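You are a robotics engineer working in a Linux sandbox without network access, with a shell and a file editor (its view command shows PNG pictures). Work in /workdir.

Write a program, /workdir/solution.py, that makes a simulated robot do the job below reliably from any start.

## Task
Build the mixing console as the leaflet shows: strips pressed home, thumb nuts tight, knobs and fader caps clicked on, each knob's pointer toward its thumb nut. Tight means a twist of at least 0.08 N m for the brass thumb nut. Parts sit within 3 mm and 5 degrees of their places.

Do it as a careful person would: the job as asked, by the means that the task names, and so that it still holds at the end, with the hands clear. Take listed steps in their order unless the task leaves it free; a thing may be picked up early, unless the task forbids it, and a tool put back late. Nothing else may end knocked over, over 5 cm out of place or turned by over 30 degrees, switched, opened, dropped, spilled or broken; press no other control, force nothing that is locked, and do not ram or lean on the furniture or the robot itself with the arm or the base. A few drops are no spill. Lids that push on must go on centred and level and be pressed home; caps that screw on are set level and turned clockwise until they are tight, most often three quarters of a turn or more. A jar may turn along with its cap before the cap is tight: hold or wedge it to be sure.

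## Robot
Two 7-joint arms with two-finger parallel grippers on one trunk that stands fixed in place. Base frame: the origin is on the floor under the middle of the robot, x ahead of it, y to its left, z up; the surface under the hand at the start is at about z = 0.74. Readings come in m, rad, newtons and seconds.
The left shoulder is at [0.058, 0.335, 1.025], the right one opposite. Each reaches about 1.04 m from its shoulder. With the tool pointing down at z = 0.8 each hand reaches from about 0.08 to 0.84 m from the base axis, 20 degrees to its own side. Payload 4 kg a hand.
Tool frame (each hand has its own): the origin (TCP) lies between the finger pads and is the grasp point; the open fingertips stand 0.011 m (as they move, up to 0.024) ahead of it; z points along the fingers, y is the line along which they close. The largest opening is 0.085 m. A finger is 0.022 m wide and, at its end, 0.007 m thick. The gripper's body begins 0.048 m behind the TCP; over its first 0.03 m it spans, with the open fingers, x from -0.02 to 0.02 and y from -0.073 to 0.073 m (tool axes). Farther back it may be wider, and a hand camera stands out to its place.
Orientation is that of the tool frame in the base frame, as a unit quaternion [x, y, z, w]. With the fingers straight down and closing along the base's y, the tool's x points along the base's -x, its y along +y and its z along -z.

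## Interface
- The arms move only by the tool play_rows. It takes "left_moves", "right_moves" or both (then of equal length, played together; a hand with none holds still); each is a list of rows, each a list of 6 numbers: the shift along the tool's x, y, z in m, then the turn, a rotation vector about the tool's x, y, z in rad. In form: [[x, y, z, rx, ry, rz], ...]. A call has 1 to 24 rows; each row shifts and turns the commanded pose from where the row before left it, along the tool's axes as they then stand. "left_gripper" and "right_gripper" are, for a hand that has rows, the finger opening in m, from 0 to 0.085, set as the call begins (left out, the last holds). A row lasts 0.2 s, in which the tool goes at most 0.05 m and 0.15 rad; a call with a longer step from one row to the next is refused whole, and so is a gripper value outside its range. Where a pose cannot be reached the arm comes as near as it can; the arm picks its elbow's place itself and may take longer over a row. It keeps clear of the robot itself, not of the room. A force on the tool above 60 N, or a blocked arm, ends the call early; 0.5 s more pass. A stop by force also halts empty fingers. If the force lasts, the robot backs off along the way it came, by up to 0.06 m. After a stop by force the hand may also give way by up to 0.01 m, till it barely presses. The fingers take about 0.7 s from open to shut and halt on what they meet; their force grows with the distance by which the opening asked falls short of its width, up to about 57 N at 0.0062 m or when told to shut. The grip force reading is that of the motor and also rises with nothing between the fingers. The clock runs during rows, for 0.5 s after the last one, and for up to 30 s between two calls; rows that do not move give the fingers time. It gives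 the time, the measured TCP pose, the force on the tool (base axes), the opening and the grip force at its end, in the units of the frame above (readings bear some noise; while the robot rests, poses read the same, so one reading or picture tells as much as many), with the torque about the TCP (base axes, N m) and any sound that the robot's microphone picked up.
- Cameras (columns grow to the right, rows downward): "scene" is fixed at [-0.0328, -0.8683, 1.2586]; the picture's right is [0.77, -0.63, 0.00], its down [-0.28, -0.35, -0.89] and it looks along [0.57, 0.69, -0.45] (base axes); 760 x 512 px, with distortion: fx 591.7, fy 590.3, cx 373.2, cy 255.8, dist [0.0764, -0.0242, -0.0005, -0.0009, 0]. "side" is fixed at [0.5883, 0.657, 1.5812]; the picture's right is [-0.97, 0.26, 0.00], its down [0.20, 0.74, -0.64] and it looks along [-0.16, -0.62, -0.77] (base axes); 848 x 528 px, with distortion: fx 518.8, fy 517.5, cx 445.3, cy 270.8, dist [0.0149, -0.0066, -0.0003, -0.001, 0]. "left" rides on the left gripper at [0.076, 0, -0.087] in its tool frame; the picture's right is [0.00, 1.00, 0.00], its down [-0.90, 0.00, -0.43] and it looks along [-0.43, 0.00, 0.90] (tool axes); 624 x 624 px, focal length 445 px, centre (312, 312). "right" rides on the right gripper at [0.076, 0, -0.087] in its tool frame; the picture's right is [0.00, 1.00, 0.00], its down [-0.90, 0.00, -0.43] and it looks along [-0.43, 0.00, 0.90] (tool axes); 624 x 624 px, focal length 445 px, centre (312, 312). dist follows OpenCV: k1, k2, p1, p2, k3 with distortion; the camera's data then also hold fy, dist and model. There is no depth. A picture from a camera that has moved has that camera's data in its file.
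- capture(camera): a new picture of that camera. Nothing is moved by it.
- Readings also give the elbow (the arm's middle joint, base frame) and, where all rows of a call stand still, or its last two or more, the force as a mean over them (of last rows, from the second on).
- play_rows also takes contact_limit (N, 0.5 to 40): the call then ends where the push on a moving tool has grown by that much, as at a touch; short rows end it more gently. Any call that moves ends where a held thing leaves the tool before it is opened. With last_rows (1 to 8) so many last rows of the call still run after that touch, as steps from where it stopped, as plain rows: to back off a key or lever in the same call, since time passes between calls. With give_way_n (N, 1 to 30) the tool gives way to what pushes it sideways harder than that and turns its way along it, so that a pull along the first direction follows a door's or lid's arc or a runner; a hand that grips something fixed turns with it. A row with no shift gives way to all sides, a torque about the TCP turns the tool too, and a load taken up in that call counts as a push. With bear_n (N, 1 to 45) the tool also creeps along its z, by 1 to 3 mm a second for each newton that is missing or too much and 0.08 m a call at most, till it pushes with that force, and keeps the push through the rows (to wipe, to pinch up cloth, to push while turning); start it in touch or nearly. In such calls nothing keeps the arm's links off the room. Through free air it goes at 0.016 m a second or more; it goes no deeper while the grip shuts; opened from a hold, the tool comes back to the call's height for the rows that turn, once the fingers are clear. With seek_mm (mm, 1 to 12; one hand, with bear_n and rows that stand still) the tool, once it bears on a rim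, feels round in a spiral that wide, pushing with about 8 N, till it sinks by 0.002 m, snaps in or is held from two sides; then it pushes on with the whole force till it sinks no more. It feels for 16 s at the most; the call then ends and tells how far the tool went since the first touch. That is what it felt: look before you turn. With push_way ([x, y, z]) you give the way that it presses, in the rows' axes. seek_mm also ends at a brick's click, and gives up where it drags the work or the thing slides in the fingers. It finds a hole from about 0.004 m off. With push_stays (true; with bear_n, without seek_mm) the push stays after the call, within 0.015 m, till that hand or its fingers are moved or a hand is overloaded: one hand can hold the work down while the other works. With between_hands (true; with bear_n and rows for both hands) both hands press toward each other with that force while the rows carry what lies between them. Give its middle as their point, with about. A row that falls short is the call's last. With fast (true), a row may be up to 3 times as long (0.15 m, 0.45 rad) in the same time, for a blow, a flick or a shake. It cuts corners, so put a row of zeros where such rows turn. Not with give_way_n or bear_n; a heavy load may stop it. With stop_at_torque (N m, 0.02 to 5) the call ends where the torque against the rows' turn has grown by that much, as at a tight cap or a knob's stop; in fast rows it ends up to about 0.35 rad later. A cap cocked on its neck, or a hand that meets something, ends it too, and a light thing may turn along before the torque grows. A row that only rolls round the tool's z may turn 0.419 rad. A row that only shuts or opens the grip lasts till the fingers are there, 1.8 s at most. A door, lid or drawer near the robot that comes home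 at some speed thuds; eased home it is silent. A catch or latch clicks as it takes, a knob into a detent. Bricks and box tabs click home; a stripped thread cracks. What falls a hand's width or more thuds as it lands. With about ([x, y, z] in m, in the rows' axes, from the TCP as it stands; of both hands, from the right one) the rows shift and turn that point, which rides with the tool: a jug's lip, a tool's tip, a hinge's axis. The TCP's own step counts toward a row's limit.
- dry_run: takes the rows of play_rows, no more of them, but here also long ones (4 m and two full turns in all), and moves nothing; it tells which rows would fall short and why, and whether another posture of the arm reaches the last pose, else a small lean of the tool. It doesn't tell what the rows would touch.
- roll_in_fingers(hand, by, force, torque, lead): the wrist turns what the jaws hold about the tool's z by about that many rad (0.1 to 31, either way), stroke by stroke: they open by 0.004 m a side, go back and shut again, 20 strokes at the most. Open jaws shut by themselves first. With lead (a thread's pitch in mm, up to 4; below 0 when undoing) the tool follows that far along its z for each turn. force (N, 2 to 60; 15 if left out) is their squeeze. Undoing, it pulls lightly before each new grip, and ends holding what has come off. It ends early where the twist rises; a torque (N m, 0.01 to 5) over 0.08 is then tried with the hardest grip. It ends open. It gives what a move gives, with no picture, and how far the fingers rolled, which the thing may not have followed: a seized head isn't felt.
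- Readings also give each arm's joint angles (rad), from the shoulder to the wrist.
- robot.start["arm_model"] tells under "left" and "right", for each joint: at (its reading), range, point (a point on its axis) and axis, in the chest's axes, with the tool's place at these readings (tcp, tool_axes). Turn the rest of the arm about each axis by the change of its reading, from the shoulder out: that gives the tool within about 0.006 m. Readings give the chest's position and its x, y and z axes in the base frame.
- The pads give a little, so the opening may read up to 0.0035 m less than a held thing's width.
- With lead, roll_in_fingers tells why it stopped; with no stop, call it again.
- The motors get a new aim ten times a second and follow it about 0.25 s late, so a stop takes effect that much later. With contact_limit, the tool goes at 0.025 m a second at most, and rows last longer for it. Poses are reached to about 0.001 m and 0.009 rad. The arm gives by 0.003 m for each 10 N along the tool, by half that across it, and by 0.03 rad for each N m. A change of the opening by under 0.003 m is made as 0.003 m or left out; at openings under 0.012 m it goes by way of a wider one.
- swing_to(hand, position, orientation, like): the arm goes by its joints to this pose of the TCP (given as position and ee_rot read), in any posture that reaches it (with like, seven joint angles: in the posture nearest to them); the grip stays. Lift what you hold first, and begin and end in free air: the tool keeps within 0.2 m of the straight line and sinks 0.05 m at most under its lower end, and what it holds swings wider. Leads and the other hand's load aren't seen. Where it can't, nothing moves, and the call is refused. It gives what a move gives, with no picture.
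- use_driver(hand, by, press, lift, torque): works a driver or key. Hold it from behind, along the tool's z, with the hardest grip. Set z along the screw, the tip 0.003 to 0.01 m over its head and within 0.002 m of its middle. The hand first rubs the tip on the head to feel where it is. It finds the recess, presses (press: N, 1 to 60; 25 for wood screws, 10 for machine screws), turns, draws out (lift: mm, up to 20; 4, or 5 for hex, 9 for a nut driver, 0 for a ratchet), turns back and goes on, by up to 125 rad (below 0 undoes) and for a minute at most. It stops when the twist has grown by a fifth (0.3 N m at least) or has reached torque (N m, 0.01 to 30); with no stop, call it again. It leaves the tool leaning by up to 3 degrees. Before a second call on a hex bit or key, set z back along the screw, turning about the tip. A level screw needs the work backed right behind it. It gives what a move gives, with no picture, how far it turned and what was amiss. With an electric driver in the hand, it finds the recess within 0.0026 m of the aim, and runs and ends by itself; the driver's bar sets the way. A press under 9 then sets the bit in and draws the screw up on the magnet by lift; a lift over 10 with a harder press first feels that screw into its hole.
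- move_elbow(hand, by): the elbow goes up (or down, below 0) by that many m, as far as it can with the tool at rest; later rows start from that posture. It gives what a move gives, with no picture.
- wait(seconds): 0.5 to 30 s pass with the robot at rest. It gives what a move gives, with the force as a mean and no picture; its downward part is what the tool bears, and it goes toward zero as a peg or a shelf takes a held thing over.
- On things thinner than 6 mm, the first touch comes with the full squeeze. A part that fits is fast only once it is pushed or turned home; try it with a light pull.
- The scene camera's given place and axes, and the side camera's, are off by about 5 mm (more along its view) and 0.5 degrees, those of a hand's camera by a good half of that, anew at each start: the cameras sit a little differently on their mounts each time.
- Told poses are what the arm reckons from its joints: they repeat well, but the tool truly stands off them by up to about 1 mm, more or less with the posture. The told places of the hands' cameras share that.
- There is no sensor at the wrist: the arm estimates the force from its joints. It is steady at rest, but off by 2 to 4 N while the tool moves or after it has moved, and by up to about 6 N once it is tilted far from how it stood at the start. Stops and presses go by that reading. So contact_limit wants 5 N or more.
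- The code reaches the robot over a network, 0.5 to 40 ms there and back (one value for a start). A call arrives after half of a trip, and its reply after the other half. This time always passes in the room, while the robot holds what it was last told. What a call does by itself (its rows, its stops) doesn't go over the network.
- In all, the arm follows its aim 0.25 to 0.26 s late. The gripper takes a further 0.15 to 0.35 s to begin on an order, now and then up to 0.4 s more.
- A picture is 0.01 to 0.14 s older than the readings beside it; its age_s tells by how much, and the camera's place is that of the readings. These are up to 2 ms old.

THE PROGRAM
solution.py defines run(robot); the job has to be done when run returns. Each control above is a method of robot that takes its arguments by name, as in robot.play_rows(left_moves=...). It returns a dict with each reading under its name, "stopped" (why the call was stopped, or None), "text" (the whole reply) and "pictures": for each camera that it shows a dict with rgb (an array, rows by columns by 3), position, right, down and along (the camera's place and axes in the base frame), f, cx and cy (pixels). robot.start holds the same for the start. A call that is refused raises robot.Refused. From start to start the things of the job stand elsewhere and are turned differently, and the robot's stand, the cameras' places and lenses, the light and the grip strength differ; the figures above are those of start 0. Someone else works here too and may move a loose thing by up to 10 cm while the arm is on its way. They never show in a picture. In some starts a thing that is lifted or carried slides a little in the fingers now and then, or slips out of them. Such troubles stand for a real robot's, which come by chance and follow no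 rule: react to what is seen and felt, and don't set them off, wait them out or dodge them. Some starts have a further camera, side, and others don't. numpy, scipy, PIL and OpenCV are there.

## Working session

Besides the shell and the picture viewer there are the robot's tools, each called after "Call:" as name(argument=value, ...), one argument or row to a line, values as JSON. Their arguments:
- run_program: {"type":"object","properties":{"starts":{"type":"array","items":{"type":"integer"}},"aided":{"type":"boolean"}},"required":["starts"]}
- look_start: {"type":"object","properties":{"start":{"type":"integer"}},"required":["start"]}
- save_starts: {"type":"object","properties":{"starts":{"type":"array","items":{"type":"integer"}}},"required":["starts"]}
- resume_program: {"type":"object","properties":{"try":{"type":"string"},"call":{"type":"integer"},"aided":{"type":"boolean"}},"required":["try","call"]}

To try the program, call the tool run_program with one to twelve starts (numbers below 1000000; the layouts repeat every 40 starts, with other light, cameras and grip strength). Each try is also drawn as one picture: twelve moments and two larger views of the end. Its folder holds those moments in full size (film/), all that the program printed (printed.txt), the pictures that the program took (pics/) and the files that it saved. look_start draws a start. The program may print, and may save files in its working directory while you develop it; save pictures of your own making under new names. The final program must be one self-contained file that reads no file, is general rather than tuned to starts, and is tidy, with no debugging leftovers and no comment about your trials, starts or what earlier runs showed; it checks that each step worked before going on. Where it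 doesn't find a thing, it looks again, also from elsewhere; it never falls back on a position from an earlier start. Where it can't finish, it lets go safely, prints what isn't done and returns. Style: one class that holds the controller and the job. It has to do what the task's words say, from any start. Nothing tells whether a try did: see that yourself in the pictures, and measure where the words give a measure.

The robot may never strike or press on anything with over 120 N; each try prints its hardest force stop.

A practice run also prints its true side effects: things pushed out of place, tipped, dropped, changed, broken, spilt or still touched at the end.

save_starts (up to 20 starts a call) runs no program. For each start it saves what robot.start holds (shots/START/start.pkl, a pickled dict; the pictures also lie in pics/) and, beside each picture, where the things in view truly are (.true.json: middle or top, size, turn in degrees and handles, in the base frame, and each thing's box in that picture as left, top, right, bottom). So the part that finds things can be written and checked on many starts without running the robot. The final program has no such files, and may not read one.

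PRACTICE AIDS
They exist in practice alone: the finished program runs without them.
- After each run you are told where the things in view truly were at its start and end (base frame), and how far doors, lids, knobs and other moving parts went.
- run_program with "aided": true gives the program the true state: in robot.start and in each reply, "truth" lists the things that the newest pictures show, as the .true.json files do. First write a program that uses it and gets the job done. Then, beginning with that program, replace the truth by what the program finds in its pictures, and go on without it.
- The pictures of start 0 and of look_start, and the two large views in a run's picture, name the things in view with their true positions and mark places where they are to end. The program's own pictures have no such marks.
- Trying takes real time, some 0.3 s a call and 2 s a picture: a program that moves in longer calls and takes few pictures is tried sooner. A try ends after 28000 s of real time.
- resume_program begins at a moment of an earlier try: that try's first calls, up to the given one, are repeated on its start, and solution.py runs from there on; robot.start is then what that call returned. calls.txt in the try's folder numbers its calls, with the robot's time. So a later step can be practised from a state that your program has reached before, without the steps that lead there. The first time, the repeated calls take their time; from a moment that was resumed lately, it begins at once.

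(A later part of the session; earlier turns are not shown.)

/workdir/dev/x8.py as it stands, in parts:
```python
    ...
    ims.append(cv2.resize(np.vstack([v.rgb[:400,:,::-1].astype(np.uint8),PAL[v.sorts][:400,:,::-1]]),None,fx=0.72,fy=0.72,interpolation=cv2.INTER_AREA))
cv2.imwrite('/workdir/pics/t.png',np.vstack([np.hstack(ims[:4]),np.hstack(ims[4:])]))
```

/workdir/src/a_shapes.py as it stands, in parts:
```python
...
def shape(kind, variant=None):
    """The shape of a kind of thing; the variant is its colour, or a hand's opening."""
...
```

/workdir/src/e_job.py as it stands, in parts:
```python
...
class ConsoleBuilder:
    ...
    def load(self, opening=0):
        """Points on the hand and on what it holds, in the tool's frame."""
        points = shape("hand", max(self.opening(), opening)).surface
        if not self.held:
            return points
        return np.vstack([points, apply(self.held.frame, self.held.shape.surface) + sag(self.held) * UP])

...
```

Call:
run_program(
  starts=[2,5,7,12,18,26],
  aided=true,
)

```text
start 2: the program ran to its end; ended at 4065 s after 1708 calls; force stops 0; side effects: none; picture: runs/045_start2/film.png
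truly, at the start (base frame, m): console frame middle [0.51, -0.039, 0.772], turned -97.0 degrees; red channel strip middle [0.698, -0.373, 0.76], turned 28.0 degrees; yellow channel strip middle [0.562, 0.143, 0.772], turned -93.0 degrees; green channel strip middle [0.646, 0.215, 0.772], turned -92.0 degrees; blue channel strip middle [0.567, -0.217, 0.772], turned -92.0 degrees; brass thumb nut middle [0.584, -0.357, 0.747], turned -64.0 degrees; brass thumb nut middle [0.352, -0.14, 0.747], turned 180.0 degrees; brass thumb nut middle [0.37, 0.265, 0.747], turned 120.0 degrees; brass thumb nut middle [0.71, 0.292, 0.747], turned -107.0 degrees; large red knob middle [0.498, 0.214, 0.749], turned -119.0 degrees; large yellow knob middle [0.701, -0.207, 0.749], turned 23.0 degrees; large green knob middle [0.516, -0.537, 0.749], turned -180.0 degrees; large blue knob middle [0.683, 0.046, 0.749], turned -29.0 degrees; small red knob middle [0.58, 0.313, 0.749], turned -147.0 degrees; small yellow knob middle [0.368, -0.426, 0.749], turned 28.0 degrees; small green knob middle [0.448, -0.505, 0.749], turned 67.0 degrees
truly, at the end (base frame, m): console frame middle [0.51, -0.039, 0.772], turned -98.0 degrees; red channel strip middle [0.53, 0.049, 0.783], turned -98.0 degrees; yellow channel strip middle [0.524, 0.007, 0.783], turned -98.0 degrees; green channel strip middle [0.519, -0.035, 0.783], turned -98.0 degrees; blue channel strip middle [0.513, -0.076, 0.783], turned -98.0 degrees; brass thumb nut middle [0.605, 0.039, 0.801], turned -158.0 degrees; brass thumb nut middle [0.594, -0.044, 0.801], turned 37.0 degrees; brass thumb nut middle [0.589, -0.086, 0.801], turned 110.0 degrees; brass thumb nut middle [0.6, -0.003, 0.801], turned 103.0 degrees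; large red knob middle [0.571, 0.043, 0.804], turned -99.0 degrees; large yellow knob middle [0.565, 0.002, 0.804], turned -98.0 degrees; large green knob middle [0.56, -0.04, 0.804], turned -98.0 degrees; large blue knob middle [0.554, -0.082, 0.804], turned -97.0 degrees; small red knob middle [0.539, 0.047, 0.804], turned -97.0 degrees; small yellow knob middle [0.533, 0.006, 0.804], turned -97.0 degrees; small green knob middle [0.528, -0.036, 0.804], turned -98.0 degrees
survey 20 t 119.9 real 287
thumb nut of the blue strip: the nut has slipped
twist 9.1
drag True
drag True
drag True
drag True
drag True
drag True
drag True
drag True
yellow small knob: it could not be picked up
red cap: the cap has slipped
drag False
green cap: the hands cannot get at it
drag False
green cap: the hands cannot get at it
drag False
green cap: the hands cannot get at it
drag False
green cap: the hands cannot get at it
drag False
green cap: the hands cannot get at it
drag True
drag True
drag True
drag True
drag True
The console is built.
t 4065.1 real 4751 calls 1708

start 5: the program ran to its end; ended at 4487 s after 2315 calls; force stops 0; side effects: none; picture: runs/045_start5/film.png
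truly, at the start (base frame, m): console frame middle [0.563, -0.041, 0.772], turned -87.0 degrees; red channel strip middle [0.646, -0.298, 0.76], turned 86.0 degrees; yellow channel strip middle [0.627, 0.139, 0.772], turned -89.0 degrees; green channel strip middle [0.724, 0.22, 0.76], turned 89.0 degrees; blue channel strip middle [0.57, -0.221, 0.772], turned -94.0 degrees; brass thumb nut middle [0.82, -0.451, 0.747], turned -79.0 degrees; brass thumb nut middle [0.494, -0.311, 0.747], turned 62.0 degrees; brass thumb nut middle [0.763, 0.458, 0.747], turned 104.0 degrees; brass thumb nut middle [0.703, 0.463, 0.747], turned 100.0 degrees; large red knob middle [0.574, 0.404, 0.749], turned 120.0 degrees; large yellow knob middle [0.59, -0.478, 0.749], turned 30.0 degrees; large green knob middle [0.586, -0.389, 0.749], turned -157.0 degrees; large blue knob middle [0.582, 0.216, 0.749], turned -40.0 degrees; small red knob middle [0.382, 0.331, 0.749], turned -164.0 degrees; small yellow knob middle [0.431, -0.378, 0.749], turned 31.0 degrees; small green knob middle [0.483, -0.4, 0.749], turned -20.0 degrees
truly, at the end (base frame, m): console frame middle [0.563, -0.042, 0.772], turned -87.0 degrees; red channel strip middle [0.567, 0.049, 0.783], turned -87.0 degrees; yellow channel strip middle [0.569, 0.007, 0.783], turned -87.0 degrees; green channel strip middle [0.571, -0.036, 0.782], turned -87.0 degrees; blue channel strip middle [0.574, -0.077, 0.783], turned -87.0 degrees; brass thumb nut middle [0.65, -0.073, 0.801], turned 159.0 degrees; brass thumb nut middle [0.643, 0.053, 0.801], turned -13.0 degrees; brass thumb nut middle [0.647, -0.031, 0.801], turned -47.0 degrees; brass thumb nut middle [0.645, 0.011, 0.801], turned -47.0 degrees;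 large red knob middle [0.608, 0.051, 0.804], turned -88.0 degrees; large yellow knob middle [0.61, 0.009, 0.804], turned -87.0 degrees; large green knob middle [0.612, -0.034, 0.804], turned -86.0 degrees; large blue knob middle [0.615, -0.074, 0.804], turned -87.0 degrees; small red knob middle [0.576, 0.049, 0.804], turned -87.0 degrees; small yellow knob middle [0.578, 0.007, 0.804], turned -87.0 degrees; small green knob middle [0.58, -0.035, 0.804], turned -87.0 degrees
survey 20 t 46.2 real 204
drag False
green large knob: the hands cannot get at it
drag False
blue small knob: the hands cannot get at it
drag False
blue small knob: the hands cannot get at it
drag False
blue small knob: the hands cannot get at it
blue cap: it is not in sight
blue cap: it is not in sight
blue cap: it is not in sight
blue cap: it is not in sight
blue cap: it is not in sight
blue cap: it is not in sight
blue cap: it is not in sight
Not done: blue cap
t 4487.0 real 4916 calls 2315

start 7: the program ran to its end; ended at 5228 s after 2460 calls; force stops 0; side effects: none; picture: runs/045_start7/film.png
truly, at the start (base frame, m): console frame middle [0.479, 0.058, 0.772], turned -88.0 degrees; red channel strip middle [0.36, -0.413, 0.76], turned 152.0 degrees; yellow channel strip middle [0.513, 0.233, 0.772], turned -87.0 degrees; green channel strip middle [0.569, 0.324, 0.76], turned 78.0 degrees; blue channel strip middle [0.524, -0.131, 0.772], turned -89.0 degrees; brass thumb nut middle [0.517, -0.32, 0.747], turned -174.0 degrees; brass thumb nut middle [0.477, -0.256, 0.747], turned -147.0 degrees; brass thumb nut middle [0.577, 0.568, 0.747], turned 98.0 degrees; brass thumb nut middle [0.58, 0.457, 0.747], turned -99.0 degrees; large red knob middle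 [0.279, 0.425, 0.749], turned -14.0 degrees; large yellow knob middle [0.64, -0.314, 0.749], turned -79.0 degrees; large green knob middle [0.331, -0.034, 0.749], turned -176.0 degrees; large blue knob middle [0.321, 0.202, 0.749], turned 2.0 degrees; small red knob middle [0.548, 0.53, 0.749], turned -85.0 degrees; small yellow knob middle [0.589, -0.329, 0.749], turned -162.0 degrees; small green knob middle [0.63, -0.081, 0.749], turned -87.0 degrees
truly, at the end (base frame, m): console frame middle [0.479, 0.058, 0.772], turned -88.0 degrees; red channel strip middle [0.484, 0.148, 0.783], turned -88.0 degrees; yellow channel strip middle [0.485, 0.106, 0.783], turned -88.0 degrees; green channel strip middle [0.488, 0.065, 0.783], turned -88.0 degrees; blue channel strip middle [0.489, 0.022, 0.783], turned -88.0 degrees; brass thumb nut middle [0.563, 0.068, 0.801], turned 49.0 degrees; brass thumb nut middle [0.56, 0.151, 0.801], turned 49.0 degrees; brass thumb nut middle [0.565, 0.026, 0.801], turned 95.0 degrees; brass thumb nut middle [0.561, 0.11, 0.801], turned -63.0 degrees; large red knob middle [0.525, 0.15, 0.804], turned -88.0 degrees; large yellow knob middle [0.526, 0.108, 0.804], turned -89.0 degrees; large green knob middle [0.529, 0.067, 0.804], turned -88.0 degrees; large blue knob middle [0.53, 0.024, 0.804], turned -87.0 degrees; small red knob middle [0.493, 0.149, 0.804], turned -88.0 degrees; small yellow knob middle [0.526, -0.076, 0.748], turned 7.0 degrees; small green knob middle [0.497, 0.066, 0.804], turned -88.0 degrees
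survey 20 t 47.4 real 204
red strip: the strip has slipped
yellow large knob: it could not be picked up
yellow large knob: it could not be picked up
yellow large knob: it could not be picked up
drag True
drag False
yellow large knob: the hands cannot get at it
yellow small knob: it is not in sight
yellow small knob: it is not in sight
yellow small knob: it is not in sight
yellow small knob: it is not in sight
yellow small knob: it is not in sight
yellow small knob: it is not in sight
yellow small knob: it is not in sight
Not done: yellow small knob, red cap, yellow cap, green cap, blue cap
t 5227.6 real 5444 calls 2460

start 12: the program ran to its end; ended at 3837 s after 1908 calls; force stops 0; side effects: none; picture: runs/045_start12/film.png
truly, at the start (base frame, m): console frame middle [0.542, 0.01, 0.772], turned -90.0 degrees; red channel strip middle [0.605, -0.25, 0.772], turned -97.0 degrees; yellow channel strip middle [0.493, 0.191, 0.772], turned -79.0 degrees; green channel strip middle [0.697, 0.294, 0.76], turned -164.0 degrees; blue channel strip middle [0.52, -0.164, 0.76], turned -81.0 degrees; brass thumb nut middle [0.556, -0.423, 0.747], turned 6.0 degrees; brass thumb nut middle [0.639, -0.324, 0.747], turned 19.0 degrees; brass thumb nut middle [0.488, 0.527, 0.747], turned -159.0 degrees; brass thumb nut middle [0.362, 0.257, 0.747], turned -79.0 degrees; large red knob middle [0.547, 0.456, 0.749], turned 24.0 degrees; large yellow knob middle [0.604, -0.456, 0.749], turned 176.0 degrees; large green knob middle [0.389, -0.476, 0.749], turned -50.0 degrees; large blue knob middle [0.518, 0.324, 0.749], turned 44.0 degrees; small red knob middle [0.466, 0.285, 0.749], turned 22.0 degrees; small yellow knob middle [0.487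, -0.369, 0.749], turned -61.0 degrees; small green knob middle [0.692, -0.125, 0.749], turned -129.0 degrees
truly, at the end (base frame, m): console frame middle [0.53, 0.004, 0.772], turned -94.0 degrees; red channel strip middle [0.546, 0.093, 0.783], turned -95.0 degrees; yellow channel strip middle [0.542, 0.051, 0.783], turned -95.0 degrees; green channel strip middle [0.539, 0.009, 0.783], turned -95.0 degrees; blue channel strip middle [0.536, -0.033, 0.783], turned -95.0 degrees; brass thumb nut middle [0.615, 0.003, 0.801], turned -171.0 degrees; brass thumb nut middle [0.621, 0.087, 0.801], turned -78.0 degrees; brass thumb nut middle [0.612, -0.039, 0.801], turned 16.0 degrees; brass thumb nut middle [0.618, 0.045, 0.801], turned -20.0 degrees; large red knob middle [0.586, 0.089, 0.804], turned -95.0 degrees; large yellow knob middle [0.583, 0.048, 0.804], turned -95.0 degrees; large green knob middle [0.58, 0.006, 0.804], turned -94.0 degrees; large blue knob middle [0.577, -0.036, 0.804], turned -94.0 degrees; small red knob middle [0.555, 0.092, 0.804], turned -95.0 degrees; small yellow knob middle [0.551, 0.05, 0.804], turned -95.0 degrees; small green knob middle [0.548, 0.008, 0.804], turned -93.0 degrees
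survey 20 t 126.9 real 271
thumb nut of the blue strip: the nut did not go home
red large knob: the large knob has slipped
green large knob: the large knob has slipped
blue large knob: the large knob does not go on
twist -20.1
twist -3.5
drag False
yellow small knob: the hands cannot get at it
drag False
yellow small knob: the hands cannot get at it
drag True
drag True
The console is built.
t 3836.9 real 4331 calls 1908

start 18: the program ran to its end; ended at 3368 s after 1624 calls; force stops 0; side effects: none; picture: runs/045_start18/film.png
truly, at the start (base frame, m): console frame middle [0.48, -0.064, 0.772], turned 3.0 degrees; red channel strip middle [0.515, -0.329, 0.772], turned -90.0 degrees; yellow channel strip middle [0.523, 0.097, 0.772], turned -93.0 degrees; green channel strip middle [0.52, 0.159, 0.772], turned -89.0 degrees; blue channel strip middle [0.431, -0.252, 0.772], turned -78.0 degrees; brass thumb nut middle [0.301, -0.328, 0.747], turned -99.0 degrees; brass thumb nut middle [0.701, -0.409, 0.747], turned 156.0 degrees; brass thumb nut middle [0.492, 0.312, 0.747], turned -156.0 degrees; brass thumb nut middle [0.648, 0.09, 0.747], turned -90.0 degrees; large red knob middle [0.59, 0.27, 0.749], turned 112.0 degrees; large yellow knob middle [0.522, -0.488, 0.749], turned 49.0 degrees; large green knob middle [0.492, -0.399, 0.749], turned -167.0 degrees; large blue knob middle [0.603, 0.366, 0.749], turned -37.0 degrees; small red knob middle [0.561, 0.218, 0.749], turned -59.0 degrees; small yellow knob middle [0.648, -0.128, 0.749], turned -81.0 degrees; small green knob middle [0.628, -0.23, 0.749], turned 171.0 degrees
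truly, at the end (base frame, m): console frame middle [0.48, -0.064, 0.772], turned 3.0 degrees; red channel strip middle [0.389, -0.06, 0.783], turned 3.0 degrees; yellow channel strip middle [0.431, -0.058, 0.783], turned 3.0 degrees; green channel strip middle [0.473, -0.056, 0.783], turned 3.0 degrees; blue channel strip middle [0.515, -0.054, 0.783], turned 3.0 degrees; brass thumb nut middle [0.47, 0.02, 0.801], turned -90.0 degrees; brass thumb nut middle [0.512, 0.022, 0.801], turned 147.0 degrees; brass thumb nut middle [0.428, 0.018, 0.801], turned 31.0 degrees; brass thumb nut middle [0.386, 0.016, 0.801], turned -86.0 degrees; large red knob middle [0.387, -0.019, 0.804], turned 2.0 degrees; large yellow knob middle [0.429, -0.017, 0.804], turned 3.0 degrees; large green knob middle [0.471, -0.015, 0.804], turned 3.0 degrees; large blue knob middle [0.513, -0.013, 0.804], turned 3.0 degrees; small red knob middle [0.389, -0.051, 0.804], turned 3.0 degrees; small yellow knob middle [0.431, -0.049, 0.804], turned 3.0 degrees; small green knob middle [0.473, -0.047, 0.804], turned 2.0 degrees
survey 20 t 47.6 real 217
twist -20.1
twist -20.1
twist -20.1
twist -20.1
yellow large knob: its pointer is not toward the thumb nut
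yellow large knob: the large knob is not in its seat
drag True
drag False
green cap: the hands cannot get at it
The console is built.
t 3367.7 real 3889 calls 1624

start 26: the program ran to its end; ended at 2807 s after 1182 calls; force stops 0; side effects: none; picture: runs/045_start26/film.png
truly, at the start (base frame, m): console frame middle [0.525, 0.064, 0.772], turned 90.0 degrees; red channel strip middle [0.54, -0.192, 0.76], turned 98.0 degrees; yellow channel strip middle [0.532, 0.232, 0.772], turned -89.0 degrees; green channel strip middle [0.378, 0.343, 0.76], turned 3.0 degrees; blue channel strip middle [0.578, -0.099, 0.772], turned -90.0 degrees; brass thumb nut middle [0.567, -0.455, 0.747], turned 87.0 degrees; brass thumb nut middle [0.617, -0.376, 0.747], turned -99.0 degrees; brass thumb nut middle [0.768, 0.453, 0.747], turned -134.0 degrees; brass thumb nut middle [0.582, 0.38, 0.747], turned -175.0 degrees; large red knob middle [0.646, 0.349, 0.749], turned 83.0 degrees; large yellow knob middle [0.63, -0.277, 0.749], turned 165.0 degrees; large green knob middle [0.717, -0.339, 0.749], turned 54.0 degrees; large blue knob middle [0.476, 0.481, 0.749], turned 137.0 degrees; small red knob middle [0.656, 0.239, 0.749], turned 154.0 degrees; small yellow knob middle [0.404, -0.396, 0.749], turned -49.0 degrees; small green knob middle [0.714, -0.186, 0.749], turned -180.0 degrees
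truly, at the end (base frame, m): console frame middle [0.525, 0.064, 0.772], turned 90.0 degrees; red channel strip middle [0.517, -0.026, 0.783], turned 91.0 degrees; yellow channel strip middle [0.516, 0.016, 0.783], turned 91.0 degrees; green channel strip middle [0.516, 0.058, 0.783], turned 90.0 degrees; blue channel strip middle [0.516, 0.1, 0.783], turned 90.0 degrees; brass thumb nut middle [0.44, 0.057, 0.801], turned -1.0 degrees; brass thumb nut middle [0.44, 0.015, 0.801], turned -120.0 degrees; brass thumb nut middle [0.44, 0.099, 0.801], turned 51.0 degrees; brass thumb nut middle [0.441, -0.027, 0.801], turned 17.0 degrees; large red knob middle [0.476, -0.026, 0.804], turned 90.0 degrees; large yellow knob middle [0.475, 0.015, 0.804], turned 91.0 degrees; large green knob middle [0.475, 0.058, 0.804], turned 90.0 degrees; large blue knob middle [0.475, 0.1, 0.804], turned 91.0 degrees; small red knob middle [0.508, -0.026, 0.804], turned 90.0 degrees; small yellow knob middle [0.492, -0.037, 0.805], turned 87.0 degrees; small green knob middle [0.507, 0.058, 0.804], turned 91.0 degrees
survey 20 t 120.4 real 276
green strip: the strip has slipped
green strip: the strip has slipped
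thumb nut of the green strip: the nut has slipped
drag True
drag True
drag False
yellow small knob: the hands cannot get at it
drag False
yellow small knob: the hands cannot get at it
drag False
yellow small knob: the hands cannot get at it
drag False
yellow small knob: the hands cannot get at it
drag False
yellow small knob: the hands cannot get at it
drag False
yellow small knob: the hands cannot get at it
drag False
yellow small knob: the hands cannot get at it
Not done: yellow small knob, red cap, yellow cap, green cap, blue cap
t 2806.6 real 3327 calls 1182
```

```bash
cd /workdir; for s in 2 5 7 12 18 26; do echo $s $(grep -c "^DROP" runs/045_start$s/log.txt); done; grep -n "^DROP cap blue" runs/045_start5/log.txt; awk '/^DROP cap blue/{f=1} f' runs/045_start5/log.txt | grep -v "  fit \|^   c[0-9]* t" | cut -c1-260 | head -50
```

```text
2 24
5 24
7 20
12 23
18 24
26 19
2277:DROP cap blue 13 21 [-46.9 -60.4 111.4|-110.7 t0.1]
DROP cap blue 13 21 [-46.9 -60.4 111.4|-110.7 t0.1]
!!  Dropped('dropped')
!! attempt bring Dropped('dropped')
   c1559 PIC v273 look_at
== bring cap blue call 1559 real 3625
   c1561 PIC v274 look_at
   c1563 PIC v275 look_at
   c1565 PIC v276 look_at
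   c1567 PIC v277 look_at
   c1569 PIC v278 look_at
   c1571 PIC v279 look_at
   c1573 PIC v280 look_at
   c1575 PIC v281 look_at
   c1577 PIC v282 look_at
   c1580 PIC v283 look_at
   c1582 PIC v284 look_at
   c1584 PIC v285 look_at
   c1586 PIC v286 look_at
   c1588 PIC v287 look_at
   c1590 PIC v288 look_at
   c1592 PIC v289 look_at
   c1594 PIC v290 look_at
   c1596 PIC v291 look_at
   c1598 PIC v292 look_at
   c1600 PIC v293 look_at
   c1602 PIC v294 look_at
   c1605 PIC v295 look_at
   c1607 PIC v296 look_at
   c1609 PIC v297 look_at
   c1612 PIC v298 look_at
   c1614 PIC v299 look_at
   c1616 PIC v300 look_at
   c1618 PIC v301 look_at
   c1620 PIC v302 look_at
   c1622 PIC v303 look_at
   c1624 PIC v304 look_at
   c1626 PIC v305 look_at
   c1628 PIC v306 look_at
   c1631 PIC v307 look_at
   c1633 PIC v308 look_at
   c1635 PIC v309 look_at
   c1639 PIC v310 look_at
   c1641 PIC v311 look_at
   c1643 PIC v312 look_at
   c1645 PIC v313 look_at
   c1647 PIC v314 look_at
   c1649 PIC v315 look_at
   c1651 PIC v316 look_at
   c1653 PIC v317 look_at
   c1655 PIC v318 look_at
```

```bash
cd /workdir; awk '/^DROP small knob yellow/{f=1} f' runs/045_start7/log.txt | grep -v "  fit \|^   c[0-9]* t" | cut -c1-260 | head -40; echo ------; awk '/^DROP small knob yellow/{f=1} f' runs/045_start26/log.txt | grep -v "  fit \|^   c[0-9]* t" | cut -c1-260 | head -50
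```

```text
DROP small knob yellow 9 18 [61.7 37.8 111.2|-108.6 t0.2]
!!  Dropped('dropped')
!! attempt bring Dropped('dropped')
   c1542 PIC v333 look_at
== bring small knob yellow call 1542 real 4106
   c1544 PIC v334 look_at
  take_in 0.3s - [] + [('cap', 2, '[525.5 -73.7 740.0|1.7 t0.0]', True, np.float64(0.4))]
 INSPECT cap 2 [525.5 -73.7 740.0|1.7 t0.0] True 0.40
   c1546 PIC v335 look_at
   c1548 PIC v336 look_at
   c1550 PIC v337 look_at
 inspected [('cap', 2, '[533.2 -72.0 747.0|-166.7 t90.0]')]
 INSPECT cap 2 [423.3 394.4 740.0|66.9 t0.0] True 0.17
   c1552 PIC v338 look_at
   c1555 PIC v339 look_at
   c1557 PIC v340 look_at
 inspected [('cap', 2, '[423.5 394.0 740.0|65.2 t0.0]')]
   c1559 PIC v341 look_at
   c1561 PIC v342 look_at
   c1563 PIC v343 look_at
   c1565 PIC v344 look_at
   c1567 PIC v345 look_at
   c1569 PIC v346 look_at
   c1571 PIC v347 look_at
   c1573 PIC v348 look_at
   c1576 PIC v349 look_at
   c1578 PIC v350 look_at
   c1580 PIC v351 look_at
   c1582 PIC v352 look_at
   c1584 PIC v353 look_at
   c1586 PIC v354 look_at
   c1588 PIC v355 look_at
   c1590 PIC v356 look_at
   c1592 PIC v357 look_at
   c1594 PIC v358 look_at
   c1596 PIC v359 look_at
   c1598 PIC v360 look_at
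   c1601 PIC v361 look_at
   c1603 PIC v362 look_at
  take_in 0.2s - [('cap', 1, '[504.2 -430.1 740.0|15.0 t0.0]', True, np.float64(0.25))] + [('cap', 1, '[504.3 -428.8 740.0|15.0 t0.0]', True, np.float64(0.24))]
------
DROP small knob yellow 16 21 [-47.9 19.3 111.9|-104.8 t0.5]
!!  Dropped('dropped')
!! attempt bring Dropped('dropped')
   c983 PIC v192 look_at
  take_in 0.3s - [] + [('small knob', 2, '[491.5 -40.1 793.2|60.0 t0.0]', False, np.float64(0.51))]
== bring small knob yellow call 983 real 2728
 INSPECT small knob 2 [491.5 -40.1 793.2|60.0 t0.0] False 0.51
   c985 PIC v193 look_at
   c987 PIC v194 look_at
   c989 PIC v195 look_at
 inspected [('small knob', 2, '[490.9 -44.5 796.3|-3.8 t24.1]')]
 pick small knob [490.9 -44.5 796.3|-3.8 t24.1] right tool [496.6 -59.6 824.3|100.0 t55.8] rest [509.0 -149.2 747.8|5.0 t90.0]
   c991 PIC v196 examine
  examine [491.5 -45.1 796.3|-1.4 t24.1]
   c1000 PIC v197 examine
  examine [491.6 -45.5 796.3|0.1 t24.1]
 REPLAN
 INSPECT small knob 2 [491.6 -45.5 796.3|0.1 t24.1] False 0.00
   c1002 PIC v198 look_at
   c1004 PIC v199 look_at
   c1006 PIC v200 look_at
 inspected [('small knob', 2, '[490.9 -44.7 797.6|-0.0 t27.5]')]
 pick small knob [490.9 -44.7 797.6|-0.0 t27.5] right tool [490.9 -58.5 826.9|-90.0 t51.5] rest [417.1 -179.5 748.0|-60.0 t90.0]
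   c1008 PIC v201 examine
  examine [490.7 -45.8 797.6|0.3 t27.5]
   c1016 PIC v202 examine
  examine [492.4 -44.1 797.6|-9.1 t27.5]
 REPLAN
 INSPECT small knob 2 [492.4 -44.1 797.6|-9.1 t27.5] False 0.00
   c1018 PIC v203 look_at
   c1020 PIC v204 look_at
   c1022 PIC v205 look_at
 inspected [('small knob', 2, '[488.9 -44.2 799.5|-30.0 t43.0]')]
 DRAG small knob [488.9 -44.2 799.5|-30.0 t43.0]
 dragged True [499.6 -50.3 799.5|-30.0 t43.0]
 INSPECT small knob 2 [499.6 -50.3 799.5|-30.0 t43.0] False 0.00
   c1031 PIC v206 look_at
   c1033 PIC v207 look_at
   c1035 PIC v208 look_at
 inspected [('small knob', 2, '[489.0 -44.5 800.1|-21.5 t51.0]')]
 DRAG small knob [489.0 -44.5 800.1|-21.5 t51.0]
 dragged False [489.0 -44.5 800.1|-21.5 t51.0]
!!  RuntimeError('the hands cannot get at it')
!! attempt bring RuntimeError('the hands cannot get at it')
   c1038 PIC v209 look_at
== bring small knob yellow call 1038 real 2926
 INSPECT small knob 2 [489.0 -44.5 800.1|-21.5 t51.0] False 0.00
   c1040 PIC v210 look_at
   c1042 PIC v211 look_at
   c1044 PIC v212 look_at
```

```bash
cd /workdir; cat > dev/vs.py <<'E'
import sys,pickle,cv2,numpy as np
# vs.py cols size run:n[:x0,y0,x1,y1] ...
cols,size=int(sys.argv[1]),int(sys.argv[2]); ims=[]
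for a in sys.argv[3:]:
    p=a.split(':'); d=pickle.load(open(f'/workdir/runs/{p[0]}/v{int(p[1]):03d}.pkl','rb')); im=cv2.imdecode(d['png'],1)
    if len(p)>2: x0,y0,x1,y1=map(int,p[2].split(',')); im=im[y0:y1,x0:x1]
    im=cv2.resize(im,(size,size),interpolation=cv2.INTER_AREA if im.shape[0]>size else cv2.INTER_CUBIC); cv2.putText(im,p[0].split('start')[1]+' v'+p[1],(4,18),0,0.6,(255,0,255),2); ims.append(im)
while len(ims)%cols: ims.append(np.zeros_like(ims[0]))
cv2.imwrite('/workdir/pics/t.png',np.vstack([np.hstack(ims[k:k+cols]) for k in range(0,len(ims),cols)]))
E
python3 dev/vs.py 4 450 045_start5:273:100,0,520,420 045_start5:274:100,0,520,420 045_start5:275:100,0,520,420 045_start5:276:100,0,520,420 045_start7:334:100,0,520,420 045_start7:335:162,80,462,380 045_start7:336:162,80,462,380 045_start7:337:162,80,462,380 045_start26:193:162,80,462,380 045_start26:194:162,80,462,380 045_start26:195:162,80,462,380 045_start26:196:162,150,462,450
```

```text
(no output)
```

View /workdir/pics/t.png

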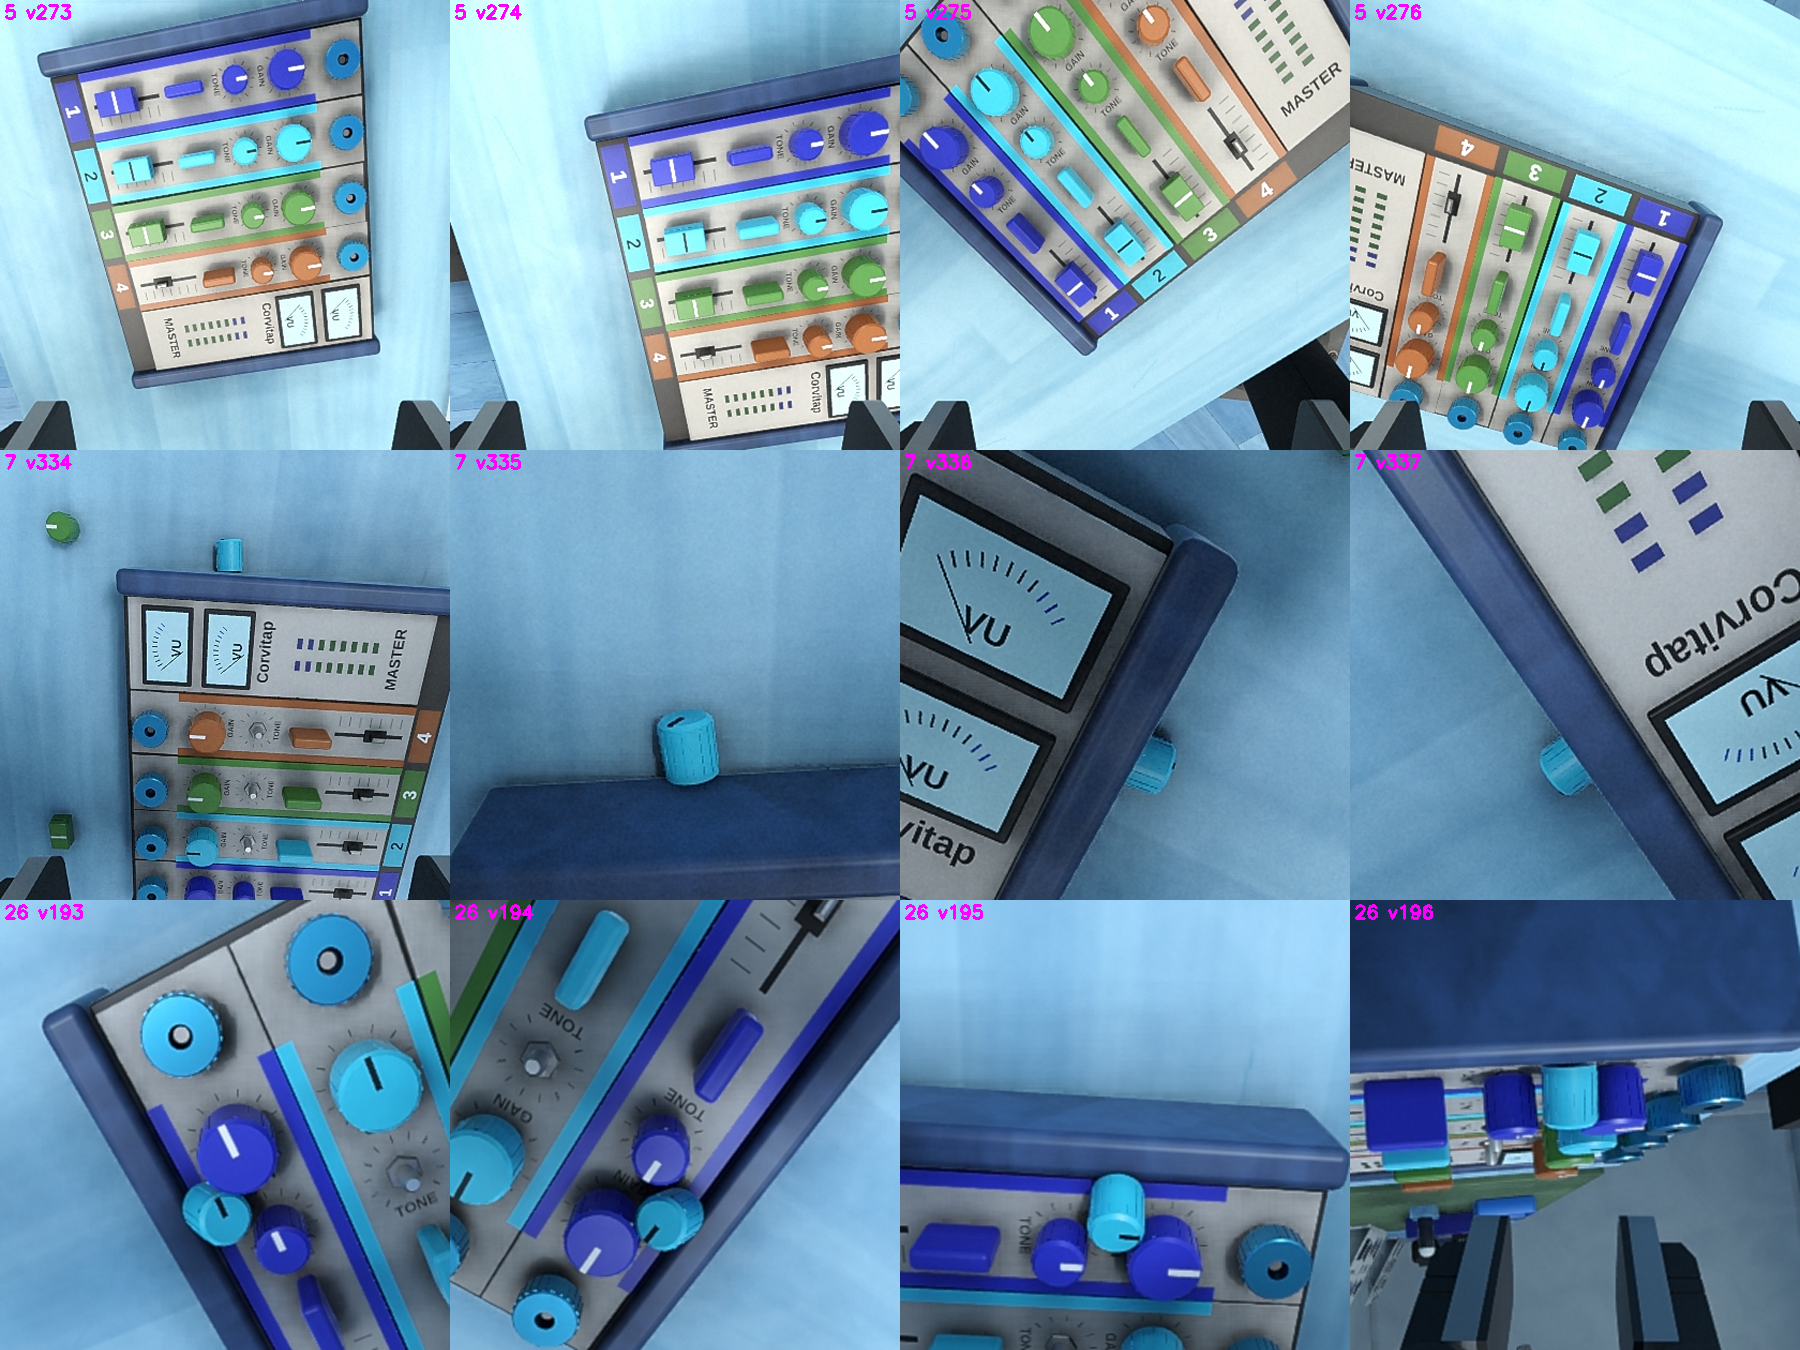

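```bash
cd /workdir; sed -i "s/im=cv2.imdecode(d\['png'\],1)/im=np.ascontiguousarray(cv2.imdecode(d['png'],1)[:,:,::-1])/" dev/vs.py; python3 - <<'E'
import pickle,glob
def T(run,n):
    d=pickle.load(open(f'/workdir/runs/{run}/v{n:03d}.pkl','rb')); t=d['truth']
    return t
t=T('045_start5',273); print(type(t), str(t)[:700])
def things(t):
    if isinstance(t,dict): t=t.get('things',t)
    return t
for run,rng,key in (('045_start5',range(271,330),'blue fader'),('045_start7',range(333,338),'small yellow'),('045_start26',range(192,200),'small yellow')):
    for n in rng:
        for x in things(T(run,n)) or []:
            if all(k in str(x.get('name','')) for k in key.split()): print(run,n,{k:v for k,v in x.items() if k not in('name','handles')})
E
awk '/^DROP cap blue/{f=1} f' runs/045_start5/log.txt | head -5 | cut -c1-250;  grep -B4 "^DROP cap blue" runs/045_start5/log.txt | cut -c1-250
```

```text
<class 'list'> [{'name': 'console frame', 'centre': [0.563, -0.042, 0.772], 'size': [0.252, 0.209, 0.064], 'yaw': -87.0, 'tilt': 0, 'foot_top_z': [0.74, 0.804]}, {'name': 'red channel strip', 'centre': [0.567, 0.049, 0.783], 'size': [0.041, 0.18, 0.065], 'yaw': -87.0, 'tilt': 0, 'foot_top_z': [0.75, 0.815]}, {'name': 'yellow channel strip', 'centre': [0.569, 0.007, 0.783], 'size': [0.041, 0.18, 0.065], 'yaw': -87.0, 'tilt': 0, 'foot_top_z': [0.75, 0.815]}, {'name': 'green channel strip', 'centre': [0.571, -0.036, 0.782], 'size': [0.041, 0.18, 0.065], 'yaw': -87.0, 'tilt': 0, 'foot_top_z': [0.75, 0.815]}, {'name': 'blue channel strip', 'centre': [0.574, -0.077, 0.783], 'size': [0.041, 0.18, 0.065], 'yaw': -
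045_start7 333 {'centre': [0.526, -0.076, 0.748], 'size': [0.016, 0.015, 0.018], 'yaw': 7.0, 'tilt': 90, 'foot_top_z': [0.737, 0.758]}
045_start7 334 {'centre': [0.526, -0.076, 0.748], 'size': [0.016, 0.015, 0.018], 'yaw': 7.0, 'tilt': 90, 'foot_top_z': [0.737, 0.758]}
045_start7 335 {'centre': [0.526, -0.076, 0.748], 'size': [0.016, 0.015, 0.018], 'yaw': 7.0, 'tilt': 90, 'foot_top_z': [0.737, 0.758]}
045_start7 336 {'centre': [0.526, -0.076, 0.748], 'size': [0.016, 0.015, 0.018], 'yaw': 7.0, 'tilt': 90, 'foot_top_z': [0.737, 0.758]}
045_start7 337 {'centre': [0.526, -0.076, 0.748], 'size': [0.016, 0.015, 0.018], 'yaw': 7.0, 'tilt': 90, 'foot_top_z': [0.737, 0.758]}
045_start26 192 {'centre': [0.491, -0.04, 0.805], 'size': [0.016, 0.015, 0.018], 'yaw': 88.0, 'tilt': 22, 'foot_top_z': [0.793, 0.816]}
045_start26 193 {'centre': [0.491, -0.04, 0.805], 'size': [0.016, 0.015, 0.018], 'yaw': 88.0, 'tilt': 22, 'foot_top_z': [0.793, 0.816]}
045_start26 194 {'centre': [0.491, -0.04, 0.805], 'size': [0.016, 0.015, 0.018], 'yaw': 88.0, 'tilt': 22, 'foot_top_z': [0.793, 0.816]}
045_start26 195 {'centre': [0.491, -0.04, 0.805], 'size': [0.016, 0.015, 0.018], 'yaw': 88.0, 'tilt': 22, 'foot_top_z': [0.793, 0.816]}
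045_start26 196 {'centre': [0.491, -0.04, 0.805], 'size': [0.016, 0.015, 0.018], 'yaw': 88.0, 'tilt': 22, 'foot_top_z': [0.793, 0.816]}
045_start26 197 {'centre': [0.491, -0.04, 0.805], 'size': [0.016, 0.015, 0.018], 'yaw': 86.0, 'tilt': 22, 'foot_top_z': [0.793, 0.816]}
045_start26 198 {'centre': [0.491, -0.04, 0.805], 'size': [0.016, 0.015, 0.018], 'yaw': 86.0, 'tilt': 22, 'foot_top_z': [0.793, 0.816]}
045_start26 199 {'centre': [0.491, -0.04, 0.805], 'size': [0.016, 0.015, 0.018], 'yaw': 86.0, 'tilt': 22, 'foot_top_z': [0.793, 0.816]}
DROP cap blue 13 21 [-46.9 -60.4 111.4|-110.7 t0.1]
!!  Dropped('dropped')
!! attempt bring Dropped('dropped')
   c1557 t3180 l n2  [499.9 -0.1 901.7|162.3 t0.2] w18.8 [-1.7 -0.1  3.4] q0.6,0.7,-0.0 r-0.34/-0.34 ['heard: thud']
   c1558 t3184 l n16  [562.5 -43.1 1051.2|-96.3 t0.2] w85.3 [-0.9  0.1  2.2] q0.7,0.9,0.4 r-2.00/-2.10 
   c1553 t3173 l n1  [463.3 442.3 768.1|51.2 t0.2] w14.0 [0.4 1.  2.5] q-0.6,0.8,-0.5 r1.95/2.51 
   c1554 t3174 l n3 L [463.3 442.3 788.1|51.2 t0.2] w14.0 [0.8 0.9 2.7] q-0.7,0.7,-0.6 r1.98/2.51 
   c1555 t3178 l n14  [491.6 111.9 853.1|134.4 t0.3] w14.0 [-1.   0.5  2.6] q0.4,0.6,-0.2 r0.24/0.33 
   c1556 t3179 l n4  [499.4 0.1 851.3|162.4 t0.1] w18.8 [-0.3  1.4  1.9] q0.6,0.8,-0.0 r-0.34/-0.34 
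DROP cap blue 13 21 [-46.9 -60.4 111.4|-110.7 t0.1]
```

```bash
cd /workdir; python3 - <<'E'
import pickle,glob
for n in range(270,420):
    try: d=pickle.load(open(f'/workdir/runs/045_start5/v{n:03d}.pkl','rb'))
    except: break
    for x in d['truth'] or []:
        if 'blue' in x['name'] and 'cap' in x['name']: print(n,x['name'],x['centre'],x['tilt'])
print([x['name'] for x in d['truth']])
E
ls runs/045_start5/film
```

```text
['console frame', 'red channel strip', 'yellow channel strip', 'green channel strip', 'blue channel strip', 'brass thumb nut', 'brass thumb nut', 'brass thumb nut', 'brass thumb nut', 'large red knob', 'large yellow knob', 'large green knob', 'large blue knob', 'small red knob', 'small yellow knob', 'small green knob']
00_0s.png
01_86s.png
02_187s.png
03_298s.png
04_584s.png
05_972s.png
06_1437s.png
07_1901s.png
08_2593s.png
09_3188s.png
10_4127s.png
11_4487s.png
```

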